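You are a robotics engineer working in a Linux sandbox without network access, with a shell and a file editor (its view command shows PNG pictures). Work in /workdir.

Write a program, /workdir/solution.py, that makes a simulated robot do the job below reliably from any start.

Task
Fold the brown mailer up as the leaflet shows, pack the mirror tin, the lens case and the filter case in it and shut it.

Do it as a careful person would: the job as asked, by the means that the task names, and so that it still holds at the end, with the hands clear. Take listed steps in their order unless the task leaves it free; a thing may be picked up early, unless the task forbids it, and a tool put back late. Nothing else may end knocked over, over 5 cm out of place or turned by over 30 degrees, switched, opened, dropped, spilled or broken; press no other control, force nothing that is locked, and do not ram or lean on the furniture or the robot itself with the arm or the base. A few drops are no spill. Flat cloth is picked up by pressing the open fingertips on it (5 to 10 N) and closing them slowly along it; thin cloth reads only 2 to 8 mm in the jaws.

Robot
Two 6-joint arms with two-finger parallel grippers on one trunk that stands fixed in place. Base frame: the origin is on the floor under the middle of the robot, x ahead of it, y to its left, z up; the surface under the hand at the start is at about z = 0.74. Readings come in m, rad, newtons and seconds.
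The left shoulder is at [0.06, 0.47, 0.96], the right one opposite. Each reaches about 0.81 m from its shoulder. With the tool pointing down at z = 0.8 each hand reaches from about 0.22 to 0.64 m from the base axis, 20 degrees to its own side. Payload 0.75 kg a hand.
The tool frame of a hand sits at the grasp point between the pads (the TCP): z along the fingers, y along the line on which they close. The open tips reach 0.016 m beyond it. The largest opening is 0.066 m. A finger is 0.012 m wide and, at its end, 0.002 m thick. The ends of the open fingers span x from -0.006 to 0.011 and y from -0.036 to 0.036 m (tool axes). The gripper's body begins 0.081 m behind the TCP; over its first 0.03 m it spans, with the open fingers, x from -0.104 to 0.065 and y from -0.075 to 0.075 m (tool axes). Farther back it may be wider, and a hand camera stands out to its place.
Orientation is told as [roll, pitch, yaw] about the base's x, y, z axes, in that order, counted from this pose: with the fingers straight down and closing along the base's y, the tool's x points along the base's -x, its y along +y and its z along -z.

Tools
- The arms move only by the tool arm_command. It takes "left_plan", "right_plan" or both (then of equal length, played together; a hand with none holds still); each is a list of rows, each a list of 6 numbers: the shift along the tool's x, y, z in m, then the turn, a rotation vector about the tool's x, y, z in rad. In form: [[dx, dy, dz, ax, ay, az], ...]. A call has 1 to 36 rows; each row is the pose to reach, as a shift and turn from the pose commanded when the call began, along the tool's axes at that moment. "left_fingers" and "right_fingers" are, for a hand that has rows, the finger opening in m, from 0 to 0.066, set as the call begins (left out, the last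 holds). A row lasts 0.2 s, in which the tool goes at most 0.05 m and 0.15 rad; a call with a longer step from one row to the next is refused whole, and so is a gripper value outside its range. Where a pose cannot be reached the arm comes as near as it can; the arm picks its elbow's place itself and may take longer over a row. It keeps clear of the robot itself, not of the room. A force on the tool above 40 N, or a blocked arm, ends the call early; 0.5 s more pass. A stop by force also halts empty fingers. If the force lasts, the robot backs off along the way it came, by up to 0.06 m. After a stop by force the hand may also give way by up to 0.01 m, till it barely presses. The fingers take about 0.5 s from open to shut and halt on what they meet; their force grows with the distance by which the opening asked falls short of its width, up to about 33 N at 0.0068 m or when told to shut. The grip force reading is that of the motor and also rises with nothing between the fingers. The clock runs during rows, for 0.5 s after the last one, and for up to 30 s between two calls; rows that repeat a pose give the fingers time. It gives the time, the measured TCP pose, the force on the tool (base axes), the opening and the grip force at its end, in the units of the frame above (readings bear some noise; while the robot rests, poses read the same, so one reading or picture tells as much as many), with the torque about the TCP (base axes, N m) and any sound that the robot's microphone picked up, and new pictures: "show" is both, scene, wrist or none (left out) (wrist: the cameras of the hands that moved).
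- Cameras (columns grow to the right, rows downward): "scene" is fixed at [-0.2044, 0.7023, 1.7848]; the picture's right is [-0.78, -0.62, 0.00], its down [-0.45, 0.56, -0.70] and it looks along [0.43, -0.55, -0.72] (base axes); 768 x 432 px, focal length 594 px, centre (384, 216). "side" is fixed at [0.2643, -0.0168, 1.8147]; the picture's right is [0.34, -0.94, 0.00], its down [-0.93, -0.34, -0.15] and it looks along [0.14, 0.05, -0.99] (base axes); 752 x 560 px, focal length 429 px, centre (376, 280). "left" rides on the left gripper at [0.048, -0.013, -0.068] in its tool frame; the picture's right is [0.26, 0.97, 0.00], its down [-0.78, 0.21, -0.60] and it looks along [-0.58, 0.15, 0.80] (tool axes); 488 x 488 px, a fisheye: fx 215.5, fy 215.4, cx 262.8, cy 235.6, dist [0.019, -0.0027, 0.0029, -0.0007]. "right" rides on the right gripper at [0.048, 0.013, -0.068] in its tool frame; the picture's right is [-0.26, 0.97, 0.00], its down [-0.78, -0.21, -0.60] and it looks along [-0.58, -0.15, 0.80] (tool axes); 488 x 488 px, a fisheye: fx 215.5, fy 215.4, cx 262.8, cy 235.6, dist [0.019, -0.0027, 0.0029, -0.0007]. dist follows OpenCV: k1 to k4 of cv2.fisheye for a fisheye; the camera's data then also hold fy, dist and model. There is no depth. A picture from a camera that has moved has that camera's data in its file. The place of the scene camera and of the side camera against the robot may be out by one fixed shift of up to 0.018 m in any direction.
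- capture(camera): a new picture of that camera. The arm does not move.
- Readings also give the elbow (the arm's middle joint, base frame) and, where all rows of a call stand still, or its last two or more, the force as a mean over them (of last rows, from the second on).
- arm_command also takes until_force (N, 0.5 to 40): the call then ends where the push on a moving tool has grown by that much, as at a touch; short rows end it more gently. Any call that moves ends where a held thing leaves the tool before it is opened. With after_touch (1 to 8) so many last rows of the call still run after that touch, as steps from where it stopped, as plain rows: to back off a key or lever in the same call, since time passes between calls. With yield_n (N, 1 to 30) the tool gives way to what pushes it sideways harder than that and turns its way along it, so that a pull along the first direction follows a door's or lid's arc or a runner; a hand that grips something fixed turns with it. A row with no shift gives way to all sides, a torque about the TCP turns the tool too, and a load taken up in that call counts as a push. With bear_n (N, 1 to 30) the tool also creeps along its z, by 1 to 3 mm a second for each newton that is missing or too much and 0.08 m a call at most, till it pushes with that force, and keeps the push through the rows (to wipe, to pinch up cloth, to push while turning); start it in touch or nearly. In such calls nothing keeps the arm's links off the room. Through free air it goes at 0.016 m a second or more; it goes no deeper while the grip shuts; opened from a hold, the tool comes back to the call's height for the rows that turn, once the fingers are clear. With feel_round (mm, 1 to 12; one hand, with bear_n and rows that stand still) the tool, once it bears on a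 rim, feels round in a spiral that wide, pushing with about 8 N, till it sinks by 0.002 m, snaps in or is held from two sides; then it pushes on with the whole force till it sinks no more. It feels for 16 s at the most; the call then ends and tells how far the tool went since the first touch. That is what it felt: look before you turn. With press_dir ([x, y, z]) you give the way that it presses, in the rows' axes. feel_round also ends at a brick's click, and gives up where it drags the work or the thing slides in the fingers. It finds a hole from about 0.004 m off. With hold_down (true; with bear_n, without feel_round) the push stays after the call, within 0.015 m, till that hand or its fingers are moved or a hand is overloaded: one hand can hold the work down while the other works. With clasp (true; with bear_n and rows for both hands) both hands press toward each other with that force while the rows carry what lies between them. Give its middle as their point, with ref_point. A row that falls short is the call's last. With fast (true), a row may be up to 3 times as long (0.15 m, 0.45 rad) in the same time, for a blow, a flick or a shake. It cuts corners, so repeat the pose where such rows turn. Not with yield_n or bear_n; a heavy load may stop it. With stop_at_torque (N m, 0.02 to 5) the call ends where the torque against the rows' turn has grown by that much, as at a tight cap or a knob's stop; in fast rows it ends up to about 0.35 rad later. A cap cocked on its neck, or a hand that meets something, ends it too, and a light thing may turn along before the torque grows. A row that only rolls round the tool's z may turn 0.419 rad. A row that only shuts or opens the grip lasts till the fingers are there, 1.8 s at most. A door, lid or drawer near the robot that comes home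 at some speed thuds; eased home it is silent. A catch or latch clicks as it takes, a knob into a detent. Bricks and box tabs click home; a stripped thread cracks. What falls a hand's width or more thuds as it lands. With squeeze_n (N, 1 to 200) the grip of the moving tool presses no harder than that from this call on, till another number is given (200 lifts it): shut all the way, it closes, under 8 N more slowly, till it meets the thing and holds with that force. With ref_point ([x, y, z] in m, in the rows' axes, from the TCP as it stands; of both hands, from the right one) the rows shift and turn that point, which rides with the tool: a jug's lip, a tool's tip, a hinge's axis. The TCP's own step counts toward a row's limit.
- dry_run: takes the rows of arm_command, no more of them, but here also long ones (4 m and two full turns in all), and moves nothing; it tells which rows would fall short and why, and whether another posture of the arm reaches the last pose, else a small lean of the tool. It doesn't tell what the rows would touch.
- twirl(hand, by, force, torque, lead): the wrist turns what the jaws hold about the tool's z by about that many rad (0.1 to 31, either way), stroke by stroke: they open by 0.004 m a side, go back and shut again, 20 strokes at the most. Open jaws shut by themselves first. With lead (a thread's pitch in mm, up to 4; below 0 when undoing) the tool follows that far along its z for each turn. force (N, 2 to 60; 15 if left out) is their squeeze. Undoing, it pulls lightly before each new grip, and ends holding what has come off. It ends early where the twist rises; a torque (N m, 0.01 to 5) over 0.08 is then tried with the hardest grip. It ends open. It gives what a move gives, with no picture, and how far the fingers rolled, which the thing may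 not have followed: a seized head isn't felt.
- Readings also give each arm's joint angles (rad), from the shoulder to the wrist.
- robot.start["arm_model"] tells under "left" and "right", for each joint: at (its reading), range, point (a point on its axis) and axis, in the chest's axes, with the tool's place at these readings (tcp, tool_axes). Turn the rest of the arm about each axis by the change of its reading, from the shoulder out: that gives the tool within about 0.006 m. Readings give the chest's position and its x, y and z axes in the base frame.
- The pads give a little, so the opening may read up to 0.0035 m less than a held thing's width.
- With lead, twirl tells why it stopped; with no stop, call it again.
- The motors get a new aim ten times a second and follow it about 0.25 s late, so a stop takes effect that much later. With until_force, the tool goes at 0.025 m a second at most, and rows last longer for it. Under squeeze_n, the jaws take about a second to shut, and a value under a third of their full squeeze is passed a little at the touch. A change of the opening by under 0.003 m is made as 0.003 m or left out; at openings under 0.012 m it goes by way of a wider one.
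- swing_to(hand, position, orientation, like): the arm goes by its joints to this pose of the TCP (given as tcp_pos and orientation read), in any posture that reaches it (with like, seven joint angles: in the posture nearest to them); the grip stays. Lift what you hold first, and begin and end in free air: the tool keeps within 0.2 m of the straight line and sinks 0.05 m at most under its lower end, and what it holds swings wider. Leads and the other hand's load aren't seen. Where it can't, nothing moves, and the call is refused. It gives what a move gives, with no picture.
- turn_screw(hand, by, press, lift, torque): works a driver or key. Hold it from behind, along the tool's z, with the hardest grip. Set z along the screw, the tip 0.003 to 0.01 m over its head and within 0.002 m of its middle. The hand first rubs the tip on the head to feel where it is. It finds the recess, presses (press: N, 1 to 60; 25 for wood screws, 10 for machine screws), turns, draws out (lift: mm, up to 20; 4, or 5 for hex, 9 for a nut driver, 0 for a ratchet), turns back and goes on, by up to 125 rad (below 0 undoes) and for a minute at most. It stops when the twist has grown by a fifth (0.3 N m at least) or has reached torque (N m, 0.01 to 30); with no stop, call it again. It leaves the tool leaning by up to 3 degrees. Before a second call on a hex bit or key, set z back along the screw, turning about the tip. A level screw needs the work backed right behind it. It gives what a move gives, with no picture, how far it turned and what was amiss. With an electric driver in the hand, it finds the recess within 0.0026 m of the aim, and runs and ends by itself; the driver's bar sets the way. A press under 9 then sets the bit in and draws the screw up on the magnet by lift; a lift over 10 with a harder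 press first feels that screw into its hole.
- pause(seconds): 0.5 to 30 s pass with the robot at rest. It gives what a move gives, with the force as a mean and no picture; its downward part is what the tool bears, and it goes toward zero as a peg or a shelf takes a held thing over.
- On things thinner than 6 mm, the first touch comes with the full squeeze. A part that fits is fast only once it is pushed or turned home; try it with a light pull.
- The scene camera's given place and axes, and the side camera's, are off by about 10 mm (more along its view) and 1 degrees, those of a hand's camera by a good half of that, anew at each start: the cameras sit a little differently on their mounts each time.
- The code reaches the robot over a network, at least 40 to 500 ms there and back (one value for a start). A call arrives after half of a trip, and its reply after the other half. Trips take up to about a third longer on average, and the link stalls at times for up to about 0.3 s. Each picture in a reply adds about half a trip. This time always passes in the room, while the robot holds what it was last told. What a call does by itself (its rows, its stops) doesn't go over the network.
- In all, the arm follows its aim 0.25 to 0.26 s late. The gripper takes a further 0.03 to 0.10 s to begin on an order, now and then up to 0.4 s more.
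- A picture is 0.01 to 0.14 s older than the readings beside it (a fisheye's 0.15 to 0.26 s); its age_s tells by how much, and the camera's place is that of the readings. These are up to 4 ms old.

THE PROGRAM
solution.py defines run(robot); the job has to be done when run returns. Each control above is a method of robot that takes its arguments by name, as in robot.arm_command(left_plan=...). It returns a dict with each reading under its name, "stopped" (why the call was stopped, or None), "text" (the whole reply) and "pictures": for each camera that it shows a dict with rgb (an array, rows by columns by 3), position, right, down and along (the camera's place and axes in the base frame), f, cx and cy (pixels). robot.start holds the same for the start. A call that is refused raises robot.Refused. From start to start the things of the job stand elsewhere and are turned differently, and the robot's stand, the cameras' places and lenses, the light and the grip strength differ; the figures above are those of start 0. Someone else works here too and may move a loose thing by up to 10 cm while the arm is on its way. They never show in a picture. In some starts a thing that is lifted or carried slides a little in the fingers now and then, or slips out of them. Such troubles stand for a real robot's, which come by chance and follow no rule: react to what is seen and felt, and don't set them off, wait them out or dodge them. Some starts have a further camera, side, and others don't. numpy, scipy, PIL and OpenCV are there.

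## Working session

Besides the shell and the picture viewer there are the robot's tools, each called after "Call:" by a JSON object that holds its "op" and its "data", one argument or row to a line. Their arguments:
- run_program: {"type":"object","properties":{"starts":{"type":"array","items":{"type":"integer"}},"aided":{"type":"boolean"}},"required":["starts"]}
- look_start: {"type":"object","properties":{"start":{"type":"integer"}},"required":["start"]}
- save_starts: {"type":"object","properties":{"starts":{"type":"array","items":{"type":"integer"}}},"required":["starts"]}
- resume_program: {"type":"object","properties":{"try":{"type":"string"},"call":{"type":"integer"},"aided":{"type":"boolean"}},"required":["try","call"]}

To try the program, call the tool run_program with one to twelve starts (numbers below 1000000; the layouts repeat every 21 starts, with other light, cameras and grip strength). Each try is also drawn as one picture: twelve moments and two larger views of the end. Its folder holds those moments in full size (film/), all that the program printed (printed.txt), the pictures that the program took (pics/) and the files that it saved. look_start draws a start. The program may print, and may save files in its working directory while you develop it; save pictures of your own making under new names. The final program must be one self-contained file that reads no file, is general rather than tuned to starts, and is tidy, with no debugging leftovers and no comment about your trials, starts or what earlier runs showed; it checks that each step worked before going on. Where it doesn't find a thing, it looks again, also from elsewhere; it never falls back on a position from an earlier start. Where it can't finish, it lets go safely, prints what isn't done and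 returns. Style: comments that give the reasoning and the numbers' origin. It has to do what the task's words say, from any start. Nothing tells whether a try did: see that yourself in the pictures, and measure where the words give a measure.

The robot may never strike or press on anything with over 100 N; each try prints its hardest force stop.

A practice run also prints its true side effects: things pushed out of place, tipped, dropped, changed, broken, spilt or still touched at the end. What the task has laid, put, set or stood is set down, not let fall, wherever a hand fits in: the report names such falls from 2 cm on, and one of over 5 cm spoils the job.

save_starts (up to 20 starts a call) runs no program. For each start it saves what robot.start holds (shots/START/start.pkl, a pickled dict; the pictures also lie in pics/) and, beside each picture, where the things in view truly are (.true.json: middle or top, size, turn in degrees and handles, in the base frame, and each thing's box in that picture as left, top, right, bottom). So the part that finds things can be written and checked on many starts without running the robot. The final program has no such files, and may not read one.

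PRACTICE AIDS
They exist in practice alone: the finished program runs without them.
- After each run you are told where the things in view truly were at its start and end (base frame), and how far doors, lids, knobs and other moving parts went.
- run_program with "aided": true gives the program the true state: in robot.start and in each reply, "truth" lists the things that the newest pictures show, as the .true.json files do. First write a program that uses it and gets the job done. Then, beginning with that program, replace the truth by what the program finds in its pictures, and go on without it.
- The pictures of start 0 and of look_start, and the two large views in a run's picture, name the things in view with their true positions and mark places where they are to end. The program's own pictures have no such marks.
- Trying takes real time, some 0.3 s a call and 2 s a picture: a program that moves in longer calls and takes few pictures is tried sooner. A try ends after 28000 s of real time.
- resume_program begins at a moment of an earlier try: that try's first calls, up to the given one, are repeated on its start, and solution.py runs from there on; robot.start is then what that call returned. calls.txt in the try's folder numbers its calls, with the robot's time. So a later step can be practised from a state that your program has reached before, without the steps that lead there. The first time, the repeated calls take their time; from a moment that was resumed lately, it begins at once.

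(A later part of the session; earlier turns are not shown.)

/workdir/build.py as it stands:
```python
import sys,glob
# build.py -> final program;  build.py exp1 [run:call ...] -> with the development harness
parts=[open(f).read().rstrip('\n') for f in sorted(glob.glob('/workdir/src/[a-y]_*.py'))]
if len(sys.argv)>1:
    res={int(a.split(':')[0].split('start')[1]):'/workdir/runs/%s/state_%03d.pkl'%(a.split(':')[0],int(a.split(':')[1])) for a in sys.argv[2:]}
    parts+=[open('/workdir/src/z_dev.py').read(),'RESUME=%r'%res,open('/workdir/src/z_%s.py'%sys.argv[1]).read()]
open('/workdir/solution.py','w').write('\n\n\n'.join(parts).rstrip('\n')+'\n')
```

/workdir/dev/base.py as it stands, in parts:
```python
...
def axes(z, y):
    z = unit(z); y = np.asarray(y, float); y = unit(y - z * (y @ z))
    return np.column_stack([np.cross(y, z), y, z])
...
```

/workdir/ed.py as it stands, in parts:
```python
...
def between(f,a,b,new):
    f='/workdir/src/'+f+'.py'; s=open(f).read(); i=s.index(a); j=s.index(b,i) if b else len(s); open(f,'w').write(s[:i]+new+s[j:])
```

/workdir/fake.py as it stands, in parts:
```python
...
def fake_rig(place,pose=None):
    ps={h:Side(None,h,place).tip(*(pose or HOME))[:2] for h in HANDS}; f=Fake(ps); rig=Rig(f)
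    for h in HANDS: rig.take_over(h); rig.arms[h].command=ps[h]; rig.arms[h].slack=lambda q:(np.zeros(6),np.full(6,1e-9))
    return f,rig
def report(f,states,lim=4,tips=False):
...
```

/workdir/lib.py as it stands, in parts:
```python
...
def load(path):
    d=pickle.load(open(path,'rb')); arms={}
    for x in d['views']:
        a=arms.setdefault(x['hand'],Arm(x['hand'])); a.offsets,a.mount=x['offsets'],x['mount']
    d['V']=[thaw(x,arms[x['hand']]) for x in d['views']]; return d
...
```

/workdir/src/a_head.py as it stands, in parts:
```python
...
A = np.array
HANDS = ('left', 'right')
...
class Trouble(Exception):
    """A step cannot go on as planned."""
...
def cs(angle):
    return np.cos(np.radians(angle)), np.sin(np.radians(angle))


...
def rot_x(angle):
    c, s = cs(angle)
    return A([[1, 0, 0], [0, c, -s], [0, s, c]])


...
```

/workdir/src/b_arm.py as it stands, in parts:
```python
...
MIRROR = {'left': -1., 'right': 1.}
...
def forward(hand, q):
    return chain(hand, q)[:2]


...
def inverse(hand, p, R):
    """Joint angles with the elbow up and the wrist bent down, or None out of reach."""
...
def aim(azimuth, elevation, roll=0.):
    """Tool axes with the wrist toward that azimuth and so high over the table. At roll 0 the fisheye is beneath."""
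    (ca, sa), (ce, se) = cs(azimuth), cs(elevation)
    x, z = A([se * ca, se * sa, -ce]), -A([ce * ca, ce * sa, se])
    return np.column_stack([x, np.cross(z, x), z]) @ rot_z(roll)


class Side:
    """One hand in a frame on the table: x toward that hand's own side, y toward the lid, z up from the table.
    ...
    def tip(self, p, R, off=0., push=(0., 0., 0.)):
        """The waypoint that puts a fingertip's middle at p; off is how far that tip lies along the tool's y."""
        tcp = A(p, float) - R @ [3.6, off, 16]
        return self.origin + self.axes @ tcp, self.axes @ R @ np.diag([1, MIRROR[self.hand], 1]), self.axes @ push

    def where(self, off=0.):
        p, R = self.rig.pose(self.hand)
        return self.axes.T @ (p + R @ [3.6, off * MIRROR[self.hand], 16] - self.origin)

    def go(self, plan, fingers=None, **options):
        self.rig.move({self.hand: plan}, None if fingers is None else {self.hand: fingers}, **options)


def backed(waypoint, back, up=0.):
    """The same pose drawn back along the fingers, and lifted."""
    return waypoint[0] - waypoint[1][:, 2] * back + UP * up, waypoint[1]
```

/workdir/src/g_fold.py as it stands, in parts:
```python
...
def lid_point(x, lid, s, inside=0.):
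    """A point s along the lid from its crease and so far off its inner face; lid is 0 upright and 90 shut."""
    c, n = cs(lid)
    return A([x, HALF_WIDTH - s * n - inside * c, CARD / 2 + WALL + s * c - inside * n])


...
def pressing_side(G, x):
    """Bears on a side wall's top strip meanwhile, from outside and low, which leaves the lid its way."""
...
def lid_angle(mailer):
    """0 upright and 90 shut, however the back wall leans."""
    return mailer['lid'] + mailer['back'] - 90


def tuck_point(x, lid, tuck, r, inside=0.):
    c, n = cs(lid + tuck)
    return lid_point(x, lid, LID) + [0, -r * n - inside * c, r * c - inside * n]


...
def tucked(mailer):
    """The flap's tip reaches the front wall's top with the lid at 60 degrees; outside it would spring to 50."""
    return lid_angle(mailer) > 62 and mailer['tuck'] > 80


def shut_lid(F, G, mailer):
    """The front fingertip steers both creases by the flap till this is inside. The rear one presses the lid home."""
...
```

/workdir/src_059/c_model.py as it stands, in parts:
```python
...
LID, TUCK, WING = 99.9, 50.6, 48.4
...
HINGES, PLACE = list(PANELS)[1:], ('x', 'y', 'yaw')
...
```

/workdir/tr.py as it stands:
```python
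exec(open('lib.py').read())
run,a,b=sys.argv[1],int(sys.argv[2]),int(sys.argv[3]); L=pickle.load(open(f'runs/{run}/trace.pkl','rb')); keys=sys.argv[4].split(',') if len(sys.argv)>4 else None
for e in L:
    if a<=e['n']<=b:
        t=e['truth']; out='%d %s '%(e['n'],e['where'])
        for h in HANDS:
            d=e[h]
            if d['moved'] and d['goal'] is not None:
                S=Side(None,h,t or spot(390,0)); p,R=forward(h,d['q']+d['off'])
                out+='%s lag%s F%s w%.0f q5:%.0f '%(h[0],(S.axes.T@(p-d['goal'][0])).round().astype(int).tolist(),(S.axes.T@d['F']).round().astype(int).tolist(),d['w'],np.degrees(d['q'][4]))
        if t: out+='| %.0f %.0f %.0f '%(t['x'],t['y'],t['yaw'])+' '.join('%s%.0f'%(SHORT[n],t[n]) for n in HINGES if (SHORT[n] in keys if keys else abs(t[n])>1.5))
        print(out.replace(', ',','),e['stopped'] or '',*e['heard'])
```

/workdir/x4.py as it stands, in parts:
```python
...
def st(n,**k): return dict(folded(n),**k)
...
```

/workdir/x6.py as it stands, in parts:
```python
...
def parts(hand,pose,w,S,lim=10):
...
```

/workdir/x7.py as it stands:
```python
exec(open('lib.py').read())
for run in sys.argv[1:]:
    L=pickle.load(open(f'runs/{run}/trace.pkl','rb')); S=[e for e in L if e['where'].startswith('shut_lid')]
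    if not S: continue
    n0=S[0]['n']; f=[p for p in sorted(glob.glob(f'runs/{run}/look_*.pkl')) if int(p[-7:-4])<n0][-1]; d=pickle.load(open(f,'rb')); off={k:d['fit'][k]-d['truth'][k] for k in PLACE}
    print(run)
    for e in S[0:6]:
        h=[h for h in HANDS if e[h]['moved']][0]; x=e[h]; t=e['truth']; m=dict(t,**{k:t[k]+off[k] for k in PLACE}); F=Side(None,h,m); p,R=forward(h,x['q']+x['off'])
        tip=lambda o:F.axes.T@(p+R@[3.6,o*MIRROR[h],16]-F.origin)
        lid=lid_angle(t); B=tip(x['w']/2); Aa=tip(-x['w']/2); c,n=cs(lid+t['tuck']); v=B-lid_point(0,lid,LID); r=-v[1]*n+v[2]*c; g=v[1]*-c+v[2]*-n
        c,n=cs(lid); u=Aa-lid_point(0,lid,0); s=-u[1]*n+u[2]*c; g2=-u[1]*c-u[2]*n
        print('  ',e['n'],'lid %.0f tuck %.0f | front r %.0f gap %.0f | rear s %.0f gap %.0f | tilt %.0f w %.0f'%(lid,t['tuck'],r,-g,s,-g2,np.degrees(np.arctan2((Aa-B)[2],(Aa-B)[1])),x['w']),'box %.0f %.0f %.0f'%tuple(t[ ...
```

```bash
cd /workdir && cat x4.py x6.py x15.py ed.py; grep -n "def slide" -A22 src_059/g_fold.py; grep -n "slide" src_059/h_job.py; python3 tr.py 058_start10 522 531 l,t,b;  python3 tr.py 059_start1 661 668 l,t,b
```

```text
exec(open('fake.py').read())
def st(n,**k): return dict(folded(n),**k)
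def both(**k): return {f'{h} {a.replace("_"," ")}':v for h in HANDS for a,v in k.items()}
def named(f,n): f.__name__=n; return f
C=[(crease_wing,st(0),315),(lift_back,st(0,**both(wing=16)),315),(lift_back,st(0,back=20),315),(fold_back,st(0,back=40),315),(fold_back,st(0,back=70),315),(crease_front,st(1),390),(lift_front,st(1,front=12),390),(fold_front,st(1,front=43),390),
(named(partial(fold_ear,'front'),'fe'),st(2,lid=10),390),(named(partial(fold_ear,'back'),'be'),st(2,back=74),390),(lean_lid,st(3,lid=10,back=74,**both(wing=16)),390),(crease_side,st(3),390),(lift_side,st(3),390),(roll_side,st(3,**both(outer=41,top=10,inner=8)),390),(roll_side,st(3,**both(outer=50,top=32,inner=72)),390),
(lock_side,st(4),390),(seat_side,st(4),390),(named(partial(push_to_end,'lens case',(24,16)),'push'),st(4),390),(named(partial(push_to_end,'mirror tin',(-24,16)),'push'),st(4),390),(fold_wing,st(4,lid=-5,**both(wing=-15)),390),(fold_wing,st(4,lid=8),390),(fold_tuck,st(4,lid=-5),390),(fold_tuck,st(5,lid=50,tuck=52),390),(shut_lid,st(5,lid=-8),390),(shut_lid,st(5,lid=48,tuck=55),390),(shut_lid,st(5,lid=82,tuck=97),390)]
for step,m,x in C:
    if len(sys.argv)>1 and step.__name__ not in sys.argv[1:]: continue
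    bad=[];el=9;w=9;lim=9;jump=0
    for (dx,dy),dw in product([(24*c,24*s) for c,s in map(cs,range(0,360,45))],(-6,6)):
        M=dict(m,**about(pivot(spot(x,0))+[dx,dy],-90+dw)); f,rig=fake_rig(spot(x,0))
        try: step(Side(rig,'left',M),Side(rig,'right',M),M)
        except Trouble as t: bad.append((round(dx),round(dy),dw)); continue
        for name,line,H,rows,_ in f.rec:
            for h in H:
                Q=A([inverse(h,*r[h]) for r in rows])
                el=min(el,Q[:,2].min()) if 0 else min(el,(UPPER_ARM+FOREARM-max(np.linalg.norm(r[h][0]-r[h][1][:,2]*200-SHOULDER[h]) for r in rows))/10); w=min(w,Q[:,4].min()); lim=min(lim,np.min([Q-JOINT_LOW,JOINT_HIGH-Q]))
    print(step.__name__,'spare reach %.0f'%(el*10),'wrist %.0f'%np.degrees(w),'limit %.0f'%np.degrees(lim),bad)
exec(open('fake.py').read())
def st(n,**k): return dict(folded(n),**{a.replace('_',' '):v for a,v in k.items()})
def parts(hand,pose,w,S,lim=10):
    W,n=cloud(hand,pose,w); n=A(n); out=[]
    for k in sorted(set(n)):
        for name,sel in (('tip',True),('up',False)):
            back=16-((W-pose[0])@pose[1])[:,2]; m=(n==k)&((back<8)==sel)
            if m.any():
                d,p,i=to_mailer(S,W[m])
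                if d<lim: out.append('%s/%s %.1f@%.0f'%(k,p,d,back[m][i]))
    return out
if __name__=='__main__':
  for m in (st(5,lid=-5),):
    f,rig=fake_rig(m); rec=[]; mv=rig.move
    rig.move=lambda plans,fingers=None,**k:(rec.append((plans,fingers)),mv(plans,fingers,**k))
    shut_lid(Side(rig,'left',m),Side(rig,'right',m),m)
    L=[(p['left'] if isinstance(p['left'],list) else [p['left']],fi) for p,fi in rec if 'left' in p]; l0,t0=m['lid'],m['tuck']
    states=[[(l0,t0)]*2,[(l0+(44-l0)*u+8*np.sin(np.pi*u),t0+(92-t0)*u) for u in np.linspace(0,1,7)],[(45,102)],[(45,116)],[(a,116) for a in (52,57,62,67)],[(69,104)],[(76,98),(82,92),(88,90),(92,88)]]
    for (P,fi),S in zip(L,states):
        if fi: w=fi['left']
        for p,(l,t) in zip(P,S): print('%.0f %.0f w%.0f'%(l,t,w),parts('left',p,w,st(5,lid=l,tuck=t)))
exec(open('x6.py').read().split("if __name__")[0])
for h in HANDS:
    check(fold_tuck,h,st(5,lid=50,tuck=52),st(5,lid=50,tuck=52))
    f,rig=fake_rig(st(5)); carry(spot(390,0),Side(rig,h,st(5)),None,st(5)); report(f,[st(5,lid=5),st(5,lid=20),st(4)],6)
m=st(5,lid=-5)
f,rig=fake_rig(m); rec=[]; mv=rig.move
rig.move=lambda plans,fingers=None,**k:(rec.append((plans,fingers)),mv(plans,fingers,**k))
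shut_lid(Side(rig,'left',m),Side(rig,'right',m),m); report(f,[])
L=[(p['left'] if isinstance(p['left'],list) else [p['left']],fi) for p,fi in rec if 'left' in p]; l0,t0=m['lid'],m['tuck']
states=[[(l0,t0)]*2,[(l0+(44-l0)*u+8*np.sin(np.pi*u),t0+(92-t0)*u) for u in np.linspace(0,1,7)],[(47,104),(51,115)],[(a,115) for a in (57,63,69)],[(70,110),(72,99),(76,96)],[(82,92),(88,90),(92,88)]]
for (P,fi),S in zip(L,states):
    for p,(l,t) in zip(P,S): print('%.0f %.0f'%(l,t),np.degrees(inverse('left',*p[:2])[3:]).round(),parts('left',p,58,st(5,lid=l,tuck=t)))
def sub(f,a,b,n=1):
    f='/workdir/src/'+f+'.py'; s=open(f).read(); assert s.count(a)==n,(f,a,s.count(a)); open(f,'w').write(s.replace(a,b))
def between(f,a,b,new):
    f='/workdir/src/'+f+'.py'; s=open(f).read(); i=s.index(a); j=s.index(b,i) if b else len(s); open(f,'w').write(s[:i]+new+s[j:])
369:def slide(goal, F, G, mailer):
370-    """Once both side walls are locked, a hand bears on each, and together they take the mailer to the goal."""
371-    def at(hand, place, x, z, push=(0., 0., 0.)):
372-        return *Side(F.rig, hand, spot(*on_table(place, (x * MIRROR[hand], -12)))).tip([0, 0, z], aim(3, 24))[:2], A(push)
373-
374-    places = way_to(goal, mailer)
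375-    plans = {}
376-    for hand in HANDS:
377-        pushes = dragging_pushes(A([on_table(place, (88.5 * MIRROR[hand], -12)) for place in places]))
378-        plans[hand] = ([at(hand, mailer, 88.5, z) for z in (76, 65.5)] + [at(hand, mailer, 88.5, 65.5, -8 * UP)] * 2
379-                       + [at(hand, place, 88.5, 65.5, push) for place, push in zip(places, pushes)]
380-                       + [at(hand, goal, x, z) for x, z in ((88.5, 66), (96, 78), (170, 100))])
381-    F.rig.move({hand: at(hand, mailer, 140, 100) for hand in HANDS}, dict.fromkeys(HANDS, 0), travel=True)
382-    F.rig.move(plans, step=12)
383-    return goal
384-
385-
386-def seat_side(F, G, mailer):
387-    """The tab clicks with the top strip still 10 degrees short. A finger across its inner edge presses it level."""
388-    with pressing_side(F, 79):
389-        F.rig.call('pause', seconds=1)
390-    return {}
391-
172:                step = partial(slide, goal)
522 pressing_side:1285 r lag[-2,-1,0] F[-1,0,18] w0 q5:56 | 411 -2 -89 b90 l2 t49 
523 shut_lid:1353 l lag[1,-2,-2] F[5,-6,-1] w54 q5:53 | 411 -2 -89 b90 l2 t49 
524 shut_lid:1355 l lag[1,0,-2] F[6,-7,4] w54 q5:49 | 411 -2 -89 b91 l48 t91 
525 shut_lid:1359 l lag[-1,-4,1] F[6,-6,5] w42 q5:48 | 414 -3 -90 b91 l50 t109 
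526 shut_lid:1360 l lag[-1,-2,-1] F[-4,2,1] w42 q5:23 | 414 -3 -90 b91 l70 t108 
527 shut_lid:1361 l lag[0,2,0] F[3,-1,4] w60 q5:32 | 414 -3 -90 b91 l68 t104 
528 pressing_side:1287 r lag[-1,0,-1] F[-1,3,-3] w0 q5:61 | 414 -3 -90 b91 l68 t104 
529 shut_lid:1364 l lag[0,-1,0] F[3,-2,21] w59 q5:40 | 409 -3 -91 b91 l92 t88 
530 shut_lid:1365 l lag[0,0,-1] F[-5,3,-1] w60 q5:45 | 409 -2 -91 b91 l92 t88 
531 look:1481 l lag[-1,0,0] F[-1,4,-2] w66 q5:43 r lag[0,0,0] F[0,1,-1] w66 q5:44 | 409 -2 -91 b91 l92 t88 
661 pressing_side:1311 r lag[-1,-1,-1] F[1,-2,21] w0 q5:53 | 395 2 -95 b90 l2 t52 
662 shut_lid:1406 l lag[-1,-2,-2] F[5,-7,0] w58 q5:63 | 395 2 -95 b90 l2 t52 
663 shut_lid:1408 l lag[1,3,3] F[1,-1,6] w58 q5:59 | 395 2 -95 b91 l36 t98 
664 shut_lid:1413 l lag[-1,0,1] F[-1,2,6] w56 q5:56 | 395 2 -95 b91 l42 t102 
665 shut_lid:1413 l lag[-4,-5,1] F[-5,4,1] w50 q5:50 | 395 2 -95 b91 l45 t109 
666 shut_lid:1414 l lag[-2,-2,5] F[-2,1,2] w47 q5:21 | 395 2 -95 b91 l61 t116 
667 shut_lid:1415 l lag[-2,12,16] F[3,3,11] w66 q5:37 | 395 2 -95 b91 l42 t98 
668 pressing_side:1313 r lag[1,1,-3] F[-1,3,-3] w0 q5:59 | 395 2 -95 b91 l42 t98 
```

```bash
cd /workdir && cp -r src src_060 && cat src/f_move.py && python3 - <<'E'
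from ed import *
between('g_fold','def shut_lid',None,'''def shut_lid(F, G, mailer):
    """The front fingertip curls the flap in while the rear one brings the lid down, and then presses it home."""
    x = -30         # toward the holder, so that the mailer does not spin

    def onto(angle):
        """The way that a push on a panel at this angle goes."""
        return -A([0, *cs(angle)])

    def on_flap(lid, tuck, force=0., gap=3.):
        # The upright lid's far side is in reach of a flatter hand only. Later the camera has to clear the ridge.
        R = aim(np.interp(lid, (30, 45), (4, 0)), np.interp(lid, (0, 30), (40, 66)))
        return F.tip(tuck_point(x, lid, tuck, 30, -gap), R, 29, force * onto(lid + tuck))

    def on_lid(lid, tilt, opening, force, curl=0.):
        return F.tip(lid_point(x, lid, 59, -3), rot_x(tilt) @ aim(0, 66), -opening / 2,
                     force * onto(lid) + curl * onto(lid + 115))

    lid, tuck, aside = lid_angle(mailer), mailer['tuck'], F.tip([170, 10, 215], aim(0, 66))
    if tucked(mailer):
        F.go([aside, backed(on_lid(lid, 0, 60, 0), 0, 30)], 60, travel=True)
    else:
        with pressing_side(G, 88.5):
            F.go([aside, on_flap(lid, tuck - 24, gap=14)], 58, travel=True)
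            F.go([on_flap(lid + (45 - lid) * u, tuck + (92 - tuck) * u, 4.5 * min(3 * u, 1))
                  for u in np.linspace(0, 1, 7)], step=8)
            # From 105 degrees on the flap passes inside the front wall, and at 121 the wings stop it. Jaws of 41 mm
            # hold it at 118, with the front tip 28 mm from the crease and so still above the wall at the end.
            F.go(on_lid(48, -2, 48, 2, 5.5), 48, hold=2)
            F.go(on_lid(52, 6, 41, 3.5, 6), 41, hold=2)
            F.go([on_lid(angle, min(angle - 46, 22), 41, 4, 6) for angle in (58, 64, 70)], step=6, turn=4, hold=1)
            if F.where(-20.5)[2] > lid_point(x, 62, 59, -3)[2]:
                raise Trouble('the lid has met something')
            F.go(on_lid(71, 14, 50, 4, 2), 50, hold=1)
            F.go(on_lid(74, 6, 60, 5), 60, hold=1)
    F.go([on_lid(lid, 0, 60, force) for lid, force in ((80, 5), (87, 5), (92, 10))], step=6, hold=8)
    F.go([on_lid(90, 0, 60, 0), backed(on_lid(90, 0, 60, 0), 0, 70), F.tip([120, -20, 150], aim(0, 60))])
    return dict(lid=90, tuck=89, back=90)
''')
E
python3 x4.py shut_lid; cat > x17.py <<'E'
exec(open('x6.py').read().split("if __name__")[0])
m=st(5,lid=-5)
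f,rig=fake_rig(m); rec=[]; mv=rig.move
rig.move=lambda plans,fingers=None,**k:(rec.append((plans,fingers)),mv(plans,fingers,**k))
shut_lid(Side(rig,'left',m),Side(rig,'right',m),m); report(f,[])
L=[(p['left'] if isinstance(p['left'],list) else [p['left']],fi) for p,fi in rec if 'left' in p]; l0,t0=m['lid'],m['tuck']
states=[[(l0,t0)]*2,[(l0+(45-l0)*u,t0+(92-t0)*u) for u in np.linspace(0,1,7)],[(48,103)],[(52,118)],[(a,118) for a in (58,64,70)],[(71,104)],[(74,100)],[(80,93),(87,90),(92,88)]]
for (P,fi),S in zip(L,states):
    if fi: w=fi['left']
    for p,(l,t) in zip(P,S): print('%.0f %.0f'%(l,t),np.degrees(inverse('left',*p[:2])[3:]).round(),parts('left',p,w,st(5,lid=l,tuck=t)))
E
python3 x17.py
```

```text
# ------------------------------------------------------------------------------------------------ dragging, carrying

def spot(x, y, yaw=-90.):
    """A place on the table; at a yaw of -90 the lid points away from the robot."""
    return dict(x=x, y=y, yaw=yaw)


STAND = 180.        # the plate of the robot's stand ends here, a hand's height over the table
MIDDLE, SWEEP = A([0, 35]), 232.        # the flat blank's middle, and how far its corners lie from there
# The fingertips drag by small panels: a large one rubs on the table at its far corners, and the pad would slip first.
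HANDLES = both_halves([(30, -85), (113, -76), (185, 0), (125, 0), (113, 76), (104, 165), (40, 230)])


def pivot(place):
    return on_table(place, MIDDLE)


def about(middle, yaw):
    return spot(*on_table(spot(*middle, yaw), -MIDDLE), wrap(yaw))


def way_to(goal, mailer):
    middles = np.linspace(pivot(mailer), pivot(goal), 7)
    yaws = mailer['yaw'] + np.linspace(0, wrap(goal['yaw'] - mailer['yaw']), 7)
    return [about(*place) for place in zip(middles, yaws)]


def dragging_pushes(path):
    """Down and ahead: the friction on the table, about 0.45, would else lift a hand that pulls toward its shoulder."""
    way = np.c_[np.gradient(path, axis=0), np.zeros(len(path))]
    return 8 * (.45 * way / (np.linalg.norm(way, axis=1, keepdims=True) + 1) - UP)


def stroke(rig, hand, paths, height):
    """Waypoints for shut fingertips that press on something so high and drag it along the first path in reach."""
    for path, slope, azimuth in product(paths, (56, 72, 46), (0, 15, -60)):
        frames, R = [Side(rig, hand, spot(*p)) for p in path], aim(azimuth, slope)
        first, last = ([frame.tip([0, 0, height + z], R) for z in (67, 13, 2)] for frame in (frames[0], frames[-1]))
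        pressed = [(*frame.tip([0, 0, height + 2], R)[:2], push) for frame, push in zip(frames, dragging_pushes(path))]
        plan = first + [(*first[-1][:2], -8 * UP)] * 2 + pressed + pressed[-1:] + last[::-1]
        if feasible(hand, plan):
            return plan
    raise Trouble('what is to be dragged lies out of reach')


def drag(goal, handles, F, G, mailer):
    """Each hand presses on a panel that lies flat, and together they slide and turn the mailer to the goal."""
    places = way_to(goal, mailer)
    middles = A([pivot(place) for place in places])
    paths = [A([on_table(place, handle) for place in places]) for handle in handles]
    plans = {}
    for hand in HANDS:
        def fault(path):
            """Best is a panel far out on the hand's own side that stays clear of the table's near edge."""
            return (MIRROR[hand] * (path - middles)[:, 1]).max() + 3 * max(0, 285 - path[:, 0].min())

        plans[hand] = stroke(F.rig, hand, sorted(paths, key=fault)[:len(paths) // 4 + 1], CARD)
    F.rig.move({hand: plans[hand][0] for hand in HANDS}, dict.fromkeys(HANDS, 0), travel=True)
    F.rig.move({hand: plans[hand][1:] for hand in HANDS}, step=15)
    return goal


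def draw_nearer(rig, hand, thing):
    """Drags a thing toward the middle of a hand's range: leaning, this reaches 0.1 m farther than from above."""
    path = thing[:2] + np.outer(np.linspace(0, 70, 5), unit(A([380, -380 * MIRROR[hand]]) - thing[:2]))
    over, *plan = stroke(rig, hand, [path], THING_HEIGHT)
    rig.move({hand: backed(over, 0, 50)}, {hand: 0}, travel=True)
    rig.move({hand: [over] + plan}, step=15)
    return A([*path[-1], thing[2]])


LOW, HIGH = 28., 74.        # a carried thing's foot passes over the other things, and over the mailer's walls
# The wings come down from 76 mm outward, deepest toward the front. There the round tin leaves them room of itself.
PACKING_END = {'mirror tin': 76., 'lens case': 71., 'filter case': 71.}


class Grip:
    """A way to hold a thing across its width: the wrist leans back along it, and the fingers sit behind its middle."""
    HEIGHT = 5.     # of the fingertips over the thing's foot

    def __init__(self, name, lean=0., behind=0.):
        self.name, self.R, self.behind = name, rot_x(lean) @ aim(0, 90, -90), behind
        self.width = THINGS[name][1]

    def pose(self, side, x, y, z):
        """The waypoint that puts the middle of the thing's foot there, its length along y."""
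        return side.tip([x, y - self.behind, z + self.HEIGHT], self.R)

    def frame(self, rig, hand, thing):
        """The frame on the thing in which the hand reaches this grip with the least strain on its wrist, or None."""
        length, width, disc = THINGS[self.name][:3]
        frames = [Side(rig, hand, spot(*thing[:2], thing[2] - 90 + turn))
                  for turn in range(0, 360, 15 if disc else 90 if length == width else 180)]
        frames = [frame for frame in frames if feasible(hand, [self.pose(frame, 0, 0, z) for z in (0, 50, 110)])]

        def strain(frame):
            p, R, _ = self.pose(frame, 0, 0, 0)
            q, rail = inverse(hand, p, R), p[0] - 90 * R[0, 2] - 75 * abs(R[0, 1]) - 32 * abs(R[0, 0])
            return abs(q[3]) + abs(q[4] - 1.3) + .3 * abs(q[5]) + max(0, STAND + 15 - rail) / 5
        return min(frames, key=strain, default=None)

    def check(self, side):
        """The pads give by up to 3.5 mm; a thing that is caught askew reads wider."""
        if not -5 < side.rig.opening(side.hand) - self.width < 3:
            raise Trouble(f'the {self.name} is not in the fingers')

    def set_down(self, side):
        """On the table, at the frame's origin. Empty fingers may be over the thing, so they do not come down."""
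        side.go(self.pose(side, 0, 0, LOW), travel=True)
        if side.rig.opening(side.hand) > 10:
            side.go(self.pose(side, 0, 0, 0), step=12, hold=1)
            side.go(self.pose(side, 0, 0, 0), OPEN, hold=2)
        side.go(self.pose(side, 0, 0, 100), OPEN, step=35)


def push_to_end(name, thing, F, G, mailer):
    """A shut hand pushes a packed thing toward the nearer side wall."""
    x, y = thing[0] * MIRROR[F.hand], thing[1] + 5      # the leaning finger meets the top edge 5 mm before its tip
    way, width = np.sign(x), THINGS[name][1]
    # There a shut finger's back stands 7 mm off the hand's middle. It is turned to lie flat on the thing's side.
    start, end, R = x - way * (width / 2 + 19), way * (PACKING_END[name] - width - 7), rot_z(-11 * way) @ Grip(name, 27).R
    F.go([F.tip([170, -20, 110], R), F.tip([start, y - 12, 90], R)], 0, travel=True)
    F.go(F.tip([start, y, 30], R))
    F.go([F.tip([start, y, 9], R), F.tip([end, y, 9], R)], step=8, hold=2)
    F.go([F.tip([end - way * 12, y, 14], R), F.tip([0, y - 12, 90], R), F.tip([170, -20, 120], R)], step=25)
    return {}
shut_lid spare reach 0 wrist 20 limit 4 []
shut_lid spare reach 48 wrist 20 limit 17 []
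shut_lid spare reach 59 wrist 37 limit 21 []
-5 50 [ 23.  61. -67.] []
-5 50 [ 49.  57. -75.] []
-5 50 [ 51.  53. -79.] ['f-/tuck -1.2@-0', 'f-/tuck -1.4@11', 'fish/tuck 10.0@78']
3 57 [ 48.  51. -77.] ['f-/tuck -1.5@-0', 'f-/tuck 0.4@11']
12 64 [ 38.  52. -67.] ['f-/tuck -1.5@0', 'f-/tuck 3.6@11']
20 71 [ 28.  55. -59.] ['f-/tuck -1.1@0', 'f-/tuck 6.6@11']
28 78 [ 20.  59. -51.] ['f-/tuck -0.6@-0', 'f-/tuck 7.8@11']
37 85 [ 18.  57. -48.] ['f-/tuck -0.3@-0', 'f-/tuck 7.6@11']
45 92 [ 18.  52. -46.] ['f+/lid 8.0@-0', 'f-/tuck 0.1@-0', 'f-/tuck 6.9@11']
48 103 [ 20.  53. -47.] ['f+/lid -0.0@-0', 'f+/lid 7.4@11', 'f-/tuck -0.2@-0', 'f-/tuck 4.7@11']
52 118 [ 13.  44. -44.] ['f+/lid 0.1@0', 'f+/lid 7.1@11', 'f-/tuck -0.2@0', 'f-/tuck 3.2@11']
58 118 [  6.  36. -40.] ['f+/lid 0.1@-0', 'f+/lid 7.1@11', 'f-/tuck -0.2@-0', 'f-/tuck 3.2@11']
64 118 [ -4.  29. -32.] ['f+/lid 0.1@0', 'f+/lid 7.1@11', 'f-/tuck -0.2@0', 'f-/tuck 3.2@11']
70 118 [-13.  25. -24.] ['f+/lid 0.0@-0', 'f+/lid 7.2@11', 'f-/tuck 0.3@0', 'f-/tuck 3.4@11']
71 104 [  3.  32. -36.] ['f+/lid -0.2@0', 'f+/lid 7.8@11', 'f-/tuck 4.7@-0', 'f-/tuck 8.5@11']
74 100 [ 13.  39. -44.] ['f+/lid -0.3@0', 'f+/lid 8.2@11']
80 93 [ 20.  45. -47.] ['f+/lid -0.5@-0', 'f+/lid 8.4@11']
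87 90 [ 20.  44. -47.] ['f+/lid -0.5@-0', 'f+/lid 8.4@11']
92 88 [ 20.  43. -48.] ['f+/lid -0.6@-0', 'f+/lid 8.1@11']
```

```bash
cd /workdir && for s in 27:519 21:515; do n=${s#*:}; grep -E "^ *($((n-2))|$((n-1))|$n|$((n+1)))\b" runs/060_start${s%:*}/calls.txt | cut -c1-150; grep -E "^$n " runs/060_start${s%:*}/log.txt; done; rm -f hook.py; python3 build.py exp1 060_start27:519 060_start21:515
```

```text
517 1127.7 s arm_command
518 1128.3 s capture
519 1128.5 s capture
520 1129.9 s arm_command
519 1128s fold_tuck l 403 -7 -89 f90 b90 t45 lfe89 lbe89 lw93 lo90 lt93 li86 rfe89 rbe89 rw93 ro90 rt95 ri85 | -3 1 -0 lw+11 rt-5 ri+5
513 1155.0 s arm_command
514 1155.7 s capture
515 1155.9 s capture
516 1157.4 s arm_command
515 1155s fold_tuck l 392 -1 -95 f90 b90 t48 lfe89 lbe89 lw94 lo90 lt92 li87 rfe89 rbe89 rw94 ro90 rt95 ri84 | 1 -9 -0 rt-5 ri+6
```

Call:
{"op": "resume_program", "data": {
  "try": "060_start27",
  "call": 519,
  "aided": true
}}

```text
start 27: the program ran to its end; ended at 1301 s after 89 calls; force stops 0; side effects: none; picture: runs/061_start27/film.png
truly, at the start (base frame, m): brown mailer middle [0.312, 0.051, 0.741], turned -112.0 degrees; mirror tin middle [0.268, 0.269, 0.748], turned -87.0 degrees; brown mailer inside top [0.316, 0.049, 0.743], turned -112.0 degrees; lens case middle [0.328, 0.388, 0.748], turned 98.0 degrees; filter case middle [0.384, -0.217, 0.748], turned 38.0 degrees; brown mailer left inner wall middle [0.383, 0.223, 0.741], turned to -0.0 degrees (shut 90.0, open 0.0); brown mailer right outer wall middle [0.266, -0.063, 0.741], turned to -0.0 degrees (shut 90.0, open 0.0); brown mailer right wall top middle [0.254, -0.093, 0.741], turned to -0.0 degrees (shut 90.0, open 0.0); brown mailer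 right back ear middle [0.343, -0.083, 0.741], turned to 0.0 degrees (shut 90.0, open 0.0); brown mailer right inner wall middle [0.242, -0.122, 0.741], turned to -0.0 degrees (shut 90.0, open 0.0); brown mailer right front ear middle [0.196, -0.024, 0.741], turned to -0.0 degrees (shut 90.0, open 0.0); brown mailer left wall top middle [0.371, 0.194, 0.741], turned to -0.0 degrees (shut 90.0, open 0.0); brown mailer back wall middle [0.387, 0.02, 0.741], turned to -0.0 degrees (shut 90.0, open 0.0); brown mailer right lid wing middle [0.421, -0.105, 0.741], turned to 0.0 degrees (shut 90.0, open 0.0); brown mailer front wall middle [0.238, 0.081, 0.741], turned to 0.0 degrees (shut 90.0, open 0.0); brown mailer left outer wall middle [0.359, 0.164, 0.741], turned to -0.0 degrees (shut 90.0, open 0.0)
truly, at the end (base frame, m): brown mailer right wall top middle [0.38, -0.121, 0.799], turned to 94.8 degrees (shut 90.0, open 0.0); brown mailer left wall top middle [0.381, 0.06, 0.799], turned to 92.1 degrees (shut 90.0, open 0.0); brown mailer right outer wall middle [0.38, -0.124, 0.771], turned to 89.5 degrees (shut 90.0, open 0.0); brown mailer left outer wall middle [0.381, 0.063, 0.771], turned to 89.5 degrees (shut 90.0, open 0.0); brown mailer right lid wing middle [0.381, -0.111, 0.776], turned to 93.6 degrees (shut 90.0, open 0.0); brown mailer right inner wall middle [0.38, -0.117, 0.771], turned to 84.4 degrees (shut 90.0, open 0.0); brown mailer left lid wing middle [0.382, 0.051, 0.776], turned to 92.6 degrees (shut 90.0, open 0.0); brown mailer left inner wall middle [0.381, 0.056, 0.771], turned to 87.2 degrees (shut 90.0, open 0.0); brown mailer lid middle [0.381, -0.03, 0.797], turned to 91.5 degrees (shut 90.0, open 0.0); brown mailer back wall middle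 [0.431, -0.031, 0.771], turned to 91.2 degrees (shut 90.0, open 0.0); brown mailer tuck flap middle [0.331, -0.03, 0.769], turned to 88.1 degrees (shut 90.0, open 0.0); brown mailer front wall middle [0.328, -0.03, 0.77], turned to 89.3 degrees (shut 90.0, open 0.0); leaflet middle [0.741, 0.027, 0.873], turned -95.0 degrees; acetone dropper middle [0.265, -0.602, 0.785], turned -90.0 degrees; lens tissue pack middle [0.355, -0.623, 0.771], turned -90.0 degrees
truly, parts that move: brown mailer left inner wall turns from 90 (shut) to 0 (open) degrees: -0 at the start, -0 to 108.7 on the way, 87.2 at the end; brown mailer right outer wall turns from 90 (shut) to 0 (open) degrees: -0 at the start, -0 to 90.5 on the way, 89.5 at the end; brown mailer right wall top turns from 90 (shut) to 0 (open) degrees: -0 at the start, -0.1 to 99.3 on the way, 94.8 at the end; brown mailer right back ear turns from 90 (shut) to 0 (open) degrees: 0 at the start, -9.9 to 172 on the way, 89.4 at the end; brown mailer right inner wall turns from 90 (shut) to 0 (open) degrees: -0 at the start, -0 to 109.2 on the way, 84.4 at the end; brown mailer right front ear turns from 90 (shut) to 0 (open) degrees: -0 at the start, -45.4 to 172 on the way, 89.4 at the end; brown mailer left wall top turns from 90 (shut) to 0 (open) degrees: -0 at the start, -0.6 to 99.7 on the way, 92.1 at the end; brown mailer back wall turns from 90 (shut) to 0 (open) degrees: -0 at the start, -0 to 92.6 on the way, 91.2 at the end
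A step was broken off: the lid has met something.
A step was broken off: the lid has met something.
left [] 1300.5
```

Call:
{"op": "resume_program", "data": {
  "try": "060_start21",
  "call": 515,
  "aided": true
}}

```text
start 21: the program ran to its end; ended at 1185 s after 15 calls; force stops 0; side effects: none; picture: runs/062_start21/film.png
truly, at the start (base frame, m): brown mailer middle [0.479, -0.033, 0.741], turned 115.0 degrees; mirror tin middle [0.416, 0.387, 0.748], turned -90.0 degrees; brown mailer inside top [0.475, -0.035, 0.743], turned 115.0 degrees; lens case middle [0.579, 0.35, 0.748], turned -40.0 degrees; filter case middle [0.321, -0.344, 0.748], turned 132.0 degrees; brown mailer right inner wall middle [0.401, 0.136, 0.741], turned to -0.0 degrees (shut 90.0, open 0.0); brown mailer right wall top middle [0.414, 0.108, 0.741], turned to -0.0 degrees (shut 90.0, open 0.0); brown mailer lid middle [0.334, -0.1, 0.741], turned to -0.0 degrees (shut 90.0, open 0.0); brown mailer left lid wing middle [0.376, -0.193, 0.741], turned to 0.0 degrees (shut 90.0, open 0.0); brown mailer tuck flap middle [0.265, -0.131, 0.741], turned to -0.0 degrees (shut 90.0, open 0.0); brown mailer right front ear middle [0.504, 0.102, 0.741], turned to -0.0 degrees (shut 90.0, open 0.0); brown mailer right outer wall middle [0.428, 0.078, 0.741], turned to -0.0 degrees (shut 90.0, open 0.0); brown mailer back wall middle [0.405, -0.067, 0.741], turned to -0.0 degrees (shut 90.0, open 0.0); brown mailer left back ear middle [0.454, -0.168, 0.741], turned to 0.0 degrees (shut 90.0, open 0.0); brown mailer right lid wing middle [0.291, -0.006, 0.741], turned to 0.0 degrees (shut 90.0, open 0.0); brown mailer right back ear middle [0.36, 0.036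, 0.741], turned to 0.0 degrees (shut 90.0, open 0.0)
truly, at the end (base frame, m): brown mailer middle [0.393, -0.003, 0.741], turned -97.0 degrees; brown mailer right wall top middle [0.382, -0.093, 0.799], turned to 94.9 degrees (shut 90.0, open 0.0); brown mailer left wall top middle [0.404, 0.086, 0.799], turned to 92.2 degrees (shut 90.0, open 0.0); brown mailer right outer wall middle [0.381, -0.096, 0.771], turned to 89.5 degrees (shut 90.0, open 0.0); brown mailer left outer wall middle [0.405, 0.089, 0.771], turned to 89.5 degrees (shut 90.0, open 0.0); brown mailer right lid wing middle [0.384, -0.083, 0.776], turned to 93.7 degrees (shut 90.0, open 0.0); brown mailer right inner wall middle [0.382, -0.089, 0.771], turned to 84.4 degrees (shut 90.0, open 0.0); brown mailer left lid wing middle [0.404, 0.076, 0.776], turned to 93.9 degrees (shut 90.0, open 0.0); brown mailer left inner wall middle [0.404, 0.082, 0.771], turned to 87.1 degrees (shut 90.0, open 0.0); brown mailer lid middle [0.393, -0.003, 0.797], turned to 91.5 degrees (shut 90.0, open 0.0); brown mailer back wall middle [0.443, -0.01, 0.771], turned to 91.2 degrees (shut 90.0, open 0.0); brown mailer front wall middle [0.341, 0.003, 0.77], turned to 89.3 degrees (shut 90.0, open 0.0); leaflet middle [0.818, -0.073, 0.873], turned -90.0 degrees; acetone dropper middle [0.315, -0.602, 0.785], turned -90.0 degrees
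truly, parts that move: brown mailer right inner wall turns from 90 (shut) to 0 (open) degrees: -0 at the start, -0 to 108.4 on the way, 84.4 at the end; brown mailer right wall top turns from 90 (shut) to 0 (open) degrees: -0 at the start, -0.1 to 98.2 on the way, 94.9 at the end; brown mailer lid turns from 90 (shut) to 0 (open) degrees: -0 at the start, -30.6 to 91.5 on the way, 91.5 at the end; brown mailer left lid wing turns from 90 (shut) to 0 (open) degrees: 0 at the start, 0 to 172 on the way, 93.9 at the end; brown mailer tuck flap turns from 90 (shut) to 0 (open) degrees: -0 at the start, -0 to 111.1 on the way, 88 at the end; brown mailer right front ear turns from 90 (shut) to 0 (open) degrees: -0 at the start, -47.6 to 172 on the way, 89.5 at the end; brown mailer right outer wall turns from 90 (shut) to 0 (open) degrees: -0 at the start, -0 to 90.5 on the way, 89.5 at the end; brown mailer back wall turns from 90 (shut) to 0 (open) degrees: -0 at the start, -0.1 to 91.3 on the way, 91.2 at the end
left [] 1183.6
```

```bash
cd /workdir; ls -d runs/06*; for r in runs/06[12]*; do cat $r/log.txt; python3 x7.py $(basename $r); done
```

```text
runs/060_start21
runs/060_start25
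runs/060_start27
runs/060_start28
runs/060_start29
runs/060_start33
runs/060_start34
runs/060_start37
runs/060_start38
runs/060_start39
runs/061_start27
runs/062_start21
  STOP 525 shut_lid:1411 stopped in row 3 (left hand): the held thing left the tool; the commanded pose is now the measured one
  TROUBLE 527 the lid has met something ['shut_lid']
539 1162s shut_lid l 390 -20 -89 f90 b89 l18 t70 lfe89 lbe89 lw92 lo90 lt93 li86 rfe89 rbe89 rw94 ro90 rt95 ri84 | -3 1 -1 lw+12 rw-85 rt-5 ri+6 0.7 0.87
554 1200s fold_tuck r 392 -20 -88 f90 b91 t55 lfe90 lbe89 lw92 lo90 lt93 li87 rfe89 rbe89 rw94 ro90 rt95 ri85 | -3 1 0 lw+11 rt-5 ri+5
  STOP 559 shut_lid:1410 stopped in row 3 (right hand): the held thing left the tool; the commanded pose is now the measured one
  TROUBLE 562 the lid has met something ['shut_lid']
573 1232s shut_lid r 386 -23 -90 f90 b91 l25 t75 lfe90 lbe89 lw92 lo90 lt92 li87 rfe89 rbe89 rw94 ro90 rt94 ri85 | -3 -0 -1 lw+11 rt-4 ri+5 0.92
588 1267s fold_tuck l 387 -29 -91 f90 b90 t60 lfe90 lbe89 lw93 lo90 lt92 li87 rfe89 rbe89 rw94 ro90 rt95 ri84 | -3 1 -0 lw+11 rt-5 ri+6
  STOP 593 shut_lid:1410 stopped in row 3 (left hand): the held thing left the tool; the commanded pose is now the measured one
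608 1300s shut_lid l 380 -30 -90 f89 b91 l92 t88 lfe90 lbe89 lw93 lo90 lt92 li87 rfe89 rbe89 rw94 ro90 rt95 ri84 | -2 1 -1 l-5 lw+11 rt-5 ri+6
530 1184s shut_lid l 393 -3 -97 f89 b91 l92 t88 lfe90 lbe90 lw94 lo90 lt92 li87 rfe90 rbe90 rw94 ro90 rt95 ri84 | 1 -9 -1 rt-5 ri+6Traceback (most recent call last):
  File "/workdir/x7.py", line 5, in <module>
    n0=S[0]['n']; f=[p for p in sorted(glob.glob(f'runs/{run}/look_*.pkl')) if int(p[-7:-4])<n0][-1]; d=pickle.load(open(f,'rb')); off={k:d['fit'][k]-d['truth'][k] for k in PLACE}
                    ~~~~~~~~~~~~~~~~~~~~~~~~~~~~~~~~~~~~~~~~~~~~~~~~~~~~~~~~~~~~~~~~~~~~~~~~~~~~^^^^
IndexError: list index out of range
Traceback (most recent call last):
  File "/workdir/x7.py", line 5, in <module>
    n0=S[0]['n']; f=[p for p in sorted(glob.glob(f'runs/{run}/look_*.pkl')) if int(p[-7:-4])<n0][-1]; d=pickle.load(open(f,'rb')); off={k:d['fit'][k]-d['truth'][k] for k in PLACE}
                    ~~~~~~~~~~~~~~~~~~~~~~~~~~~~~~~~~~~~~~~~~~~~~~~~~~~~~~~~~~~~~~~~~~~~~~~~~~~~^^^^
IndexError: list index out of range
```

```bash
cd /workdir && cat > x7.py <<'E'
exec(open('lib.py').read())
for run in sys.argv[1:]:
    L=pickle.load(open(f'runs/{run}/trace.pkl','rb')); S=[e for e in L if e['where'].startswith('shut_lid')]
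    if not S: continue
    looks=sorted(glob.glob(f'runs/{run}/look_*.pkl')); print(run); last=-9
    for e in S:
        if e['n']>last+3:
            early=[p for p in looks if int(p[-7:-4])<e['n']]; d=pickle.load(open(early[-1] if early else looks[0],'rb')); off={k:d['fit'][k]-d['truth'][k] for k in PLACE}; t0=e['truth']; print('  --')
        last=e['n']
        h=[h for h in HANDS if e[h]['moved']][0]; x=e[h]; t=e['truth']; m=dict(t,**{k:t[k]+off[k] for k in PLACE}); F=Side(None,h,m); p,R=forward(h,x['q']+x['off'])
        tip=lambda o:F.axes.T@(p+R@[3.6,o*MIRROR[h],16]-F.origin)
        lid=lid_angle(t); B=tip(x['w']/2); Aa=tip(-x['w']/2); c,n=cs(lid+t['tuck']); v=B-lid_point(0,lid,LID); r=-v[1]*n+v[2]*c; g=v[1]*-c+v[2]*-n
        c,n=cs(lid); u=Aa-lid_point(0,lid,0); s=-u[1]*n+u[2]*c; g2=-u[1]*c-u[2]*n
        print('  ',e['n'],h[0],'lid %.0f tuck %.0f | front r %.0f gap %.0f | rear s %.0f gap %.0f | tilt %.0f w %.0f'%(lid,t['tuck'],r,-g,s,-g2,np.degrees(np.arctan2((Aa-B)[2],(Aa-B)[1])),x['w']),'box %.0f %.0f %.0f'%tuple(t[k]-t0[k] for k in PLACE),'lag',(F.axes.T@(p-x['goal'][0])).round().astype(int).tolist(),'STOP' if e['stopped'] else '')
E
python3 x7.py 061_start27 062_start21; python3 tr.py 061_start27 520 530 l,t,b
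```

```text
061_start27
  --
   522 l lid 2 tuck 45 | front r 23 gap 20 | rear s 128 gap 55 | tilt -0 w 58 box 0 0 0 lag [0, -5, -3] 
   523 l lid 32 tuck 102 | front r 48 gap 2 | rear s 61 gap 2 | tilt 0 w 58 box 0 0 0 lag [3, 4, 2] 
   524 l lid 40 tuck 111 | front r 37 gap 1 | rear s 55 gap 1 | tilt -2 w 49 box -1 0 0 lag [3, 6, 1] 
   525 l lid 44 tuck 126 | front r 36 gap 2 | rear s 55 gap 2 | tilt 6 w 42 box -1 0 1 lag [4, 6, 2] STOP
   526 l lid 44 tuck 125 | front r 37 gap 3 | rear s 55 gap 1 | tilt 6 w 42 box -1 0 1 lag [4, 6, 2] 
   527 l lid 52 tuck 127 | front r 43 gap 2 | rear s 55 gap 1 | tilt 23 w 42 box -1 -1 0 lag [2, 10, 11] 
  --
   557 r lid 1 tuck 55 | front r 21 gap 22 | rear s 129 gap 53 | tilt -0 w 58 box 0 0 0 lag [2, -2, -3] 
   558 r lid 25 tuck 104 | front r 55 gap 1 | rear s 64 gap -0 | tilt 1 w 59 box 0 0 0 lag [2, 7, 7] 
   559 r lid 38 tuck 122 | front r 38 gap 5 | rear s 54 gap 0 | tilt -2 w 47 box -3 -1 -2 lag [0, 7, 1] STOP
   560 l lid 38 tuck 122 | front r 71 gap -24 | rear s 42 gap -48 | tilt 0 w 0 box -3 -1 -2 lag [0, -1, -3] 
   561 r lid 40 tuck 131 | front r 40 gap 5 | rear s 54 gap 1 | tilt 7 w 42 box -5 -1 -2 lag [1, 6, 3] 
   562 r lid 55 tuck 132 | front r 42 gap 4 | rear s 53 gap 1 | tilt 23 w 42 box -5 -1 -2 lag [2, 7, 8] 
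  --
   591 l lid 1 tuck 60 | front r 23 gap 27 | rear s 133 gap 52 | tilt -0 w 58 box 0 0 0 lag [-1, -1, 2] 
   592 l lid 26 tuck 102 | front r 53 gap -0 | rear s 64 gap 2 | tilt 1 w 59 box 0 0 0 lag [3, 8, 7] 
   593 l lid 41 tuck 114 | front r 35 gap 2 | rear s 55 gap 2 | tilt -2 w 47 box -3 0 2 lag [2, 5, 1] STOP
   594 l lid 41 tuck 114 | front r 36 gap 2 | rear s 56 gap 1 | tilt -2 w 47 box -3 0 2 lag [1, 5, 1] 
   595 l lid 44 tuck 125 | front r 36 gap 2 | rear s 56 gap 2 | tilt 7 w 41 box -3 0 2 lag [3, 5, 2] 
   596 l lid 60 tuck 126 | front r 37 gap 3 | rear s 56 gap 1 | tilt 22 w 41 box -3 0 2 lag [2, 5, 6] 
   597 l lid 68 tuck 108 | front r 27 gap 2 | rear s 54 gap 3 | tilt 14 w 49 box -3 0 2 lag [3, 4, 1] 
   598 l lid 76 tuck 102 | front r 16 gap 15 | rear s 54 gap 3 | tilt 6 w 60 box -3 0 2 lag [3, 2, -3] 
   600 l lid 93 tuck 88 | front r -5 gap 14 | rear s 54 gap 3 | tilt 0 w 60 box -7 -1 1 lag [2, -2, -1] 
   601 l lid 93 tuck 88 | front r -97 gap -8 | rear s 29 gap 94 | tilt 0 w 60 box -7 -1 1 lag [0, -1, 2] 
062_start21
  --
   518 l lid 2 tuck 48 | front r 20 gap 26 | rear s 130 gap 61 | tilt -0 w 58 box 0 0 0 lag [1, 0, -1] 
   519 l lid 47 tuck 89 | front r 21 gap 3 | rear s 61 gap 19 | tilt 0 w 58 box 0 0 0 lag [1, 3, 5] 
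   520 l lid 52 tuck 100 | front r 21 gap 3 | rear s 59 gap 8 | tilt -2 w 49 box 1 0 0 lag [1, 0, 1] 
   521 l lid 57 tuck 110 | front r 19 gap 2 | rear s 62 gap 7 | tilt 6 w 42 box 4 -1 -1 lag [1, -1, 2] 
   522 l lid 74 tuck 111 | front r 22 gap 1 | rear s 60 gap 5 | tilt 22 w 42 box 4 -1 -2 lag [1, 0, -1] 
   523 l lid 70 tuck 103 | front r 25 gap 5 | rear s 58 gap 3 | tilt 14 w 50 box 4 -1 -2 lag [3, 4, 0] 
   524 l lid 79 tuck 100 | front r 12 gap 19 | rear s 59 gap 3 | tilt 6 w 60 box 4 -1 -2 lag [3, 1, -4] 
   526 l lid 93 tuck 88 | front r -6 gap 20 | rear s 60 gap 4 | tilt -0 w 60 box 1 -2 -2 lag [2, -1, 0] 
   527 l lid 93 tuck 88 | front r -94 gap 6 | rear s 43 gap 92 | tilt -0 w 60 box 1 -2 -2 lag [0, 0, -1] 
520 pressing_side:1317 r lag[-1,0,-3] F[0,2,2] w0 q5:59 | 403 -7 -89 b90 l2 t45 
521 pressing_side:1318 r lag[-4,-1,-1] F[-3,-1,21] w0 q5:56 | 403 -8 -89 b90 l2 t45 
522 shut_lid:1405 l lag[0,-5,-3] F[4,-6,0] w58 q5:56 | 403 -8 -89 b90 l2 t45 
523 shut_lid:1406 l lag[3,4,2] F[-6,4,3] w58 q5:54 | 403 -8 -89 b91 l31 t102 
524 shut_lid:1410 l lag[3,6,1] F[7,-6,6] w49 q5:54 | 402 -8 -89 b91 l39 t111 
525 shut_lid:1411 l lag[4,6,2] F[2,-2,2] w42 q5:45 | 402 -8 -88 b91 l43 t126 stopped in row 3 (left hand): the held thing left the tool; the commanded pose is now the measured one
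526 shut_lid:1411 l lag[4,6,2] F[1,0,-1] w42 q5:45 r lag[-5,-2,-1] F[-6,3,20] w0 q5:56 | 402 -8 -88 b91 l43 t125 
527 shut_lid:1412 l lag[2,10,11] F[-2,1,5] w42 q5:26 | 402 -9 -89 b91 l50 t127 
528 let_go:304 l lag[1,0,-1] F[-1,1,0] w66 q5:26 | 402 -9 -89 b91 l39 t71 
529 let_go:305 l lag[2,3,0] F[-4,4,-1] w66 q5:28 | 401 -9 -88 b91 l24 t70 
530 let_go:304 r lag[3,2,0] F[0,1,5] w65 q5:56 | 392 -16 -90 b88 l16 t70 
```

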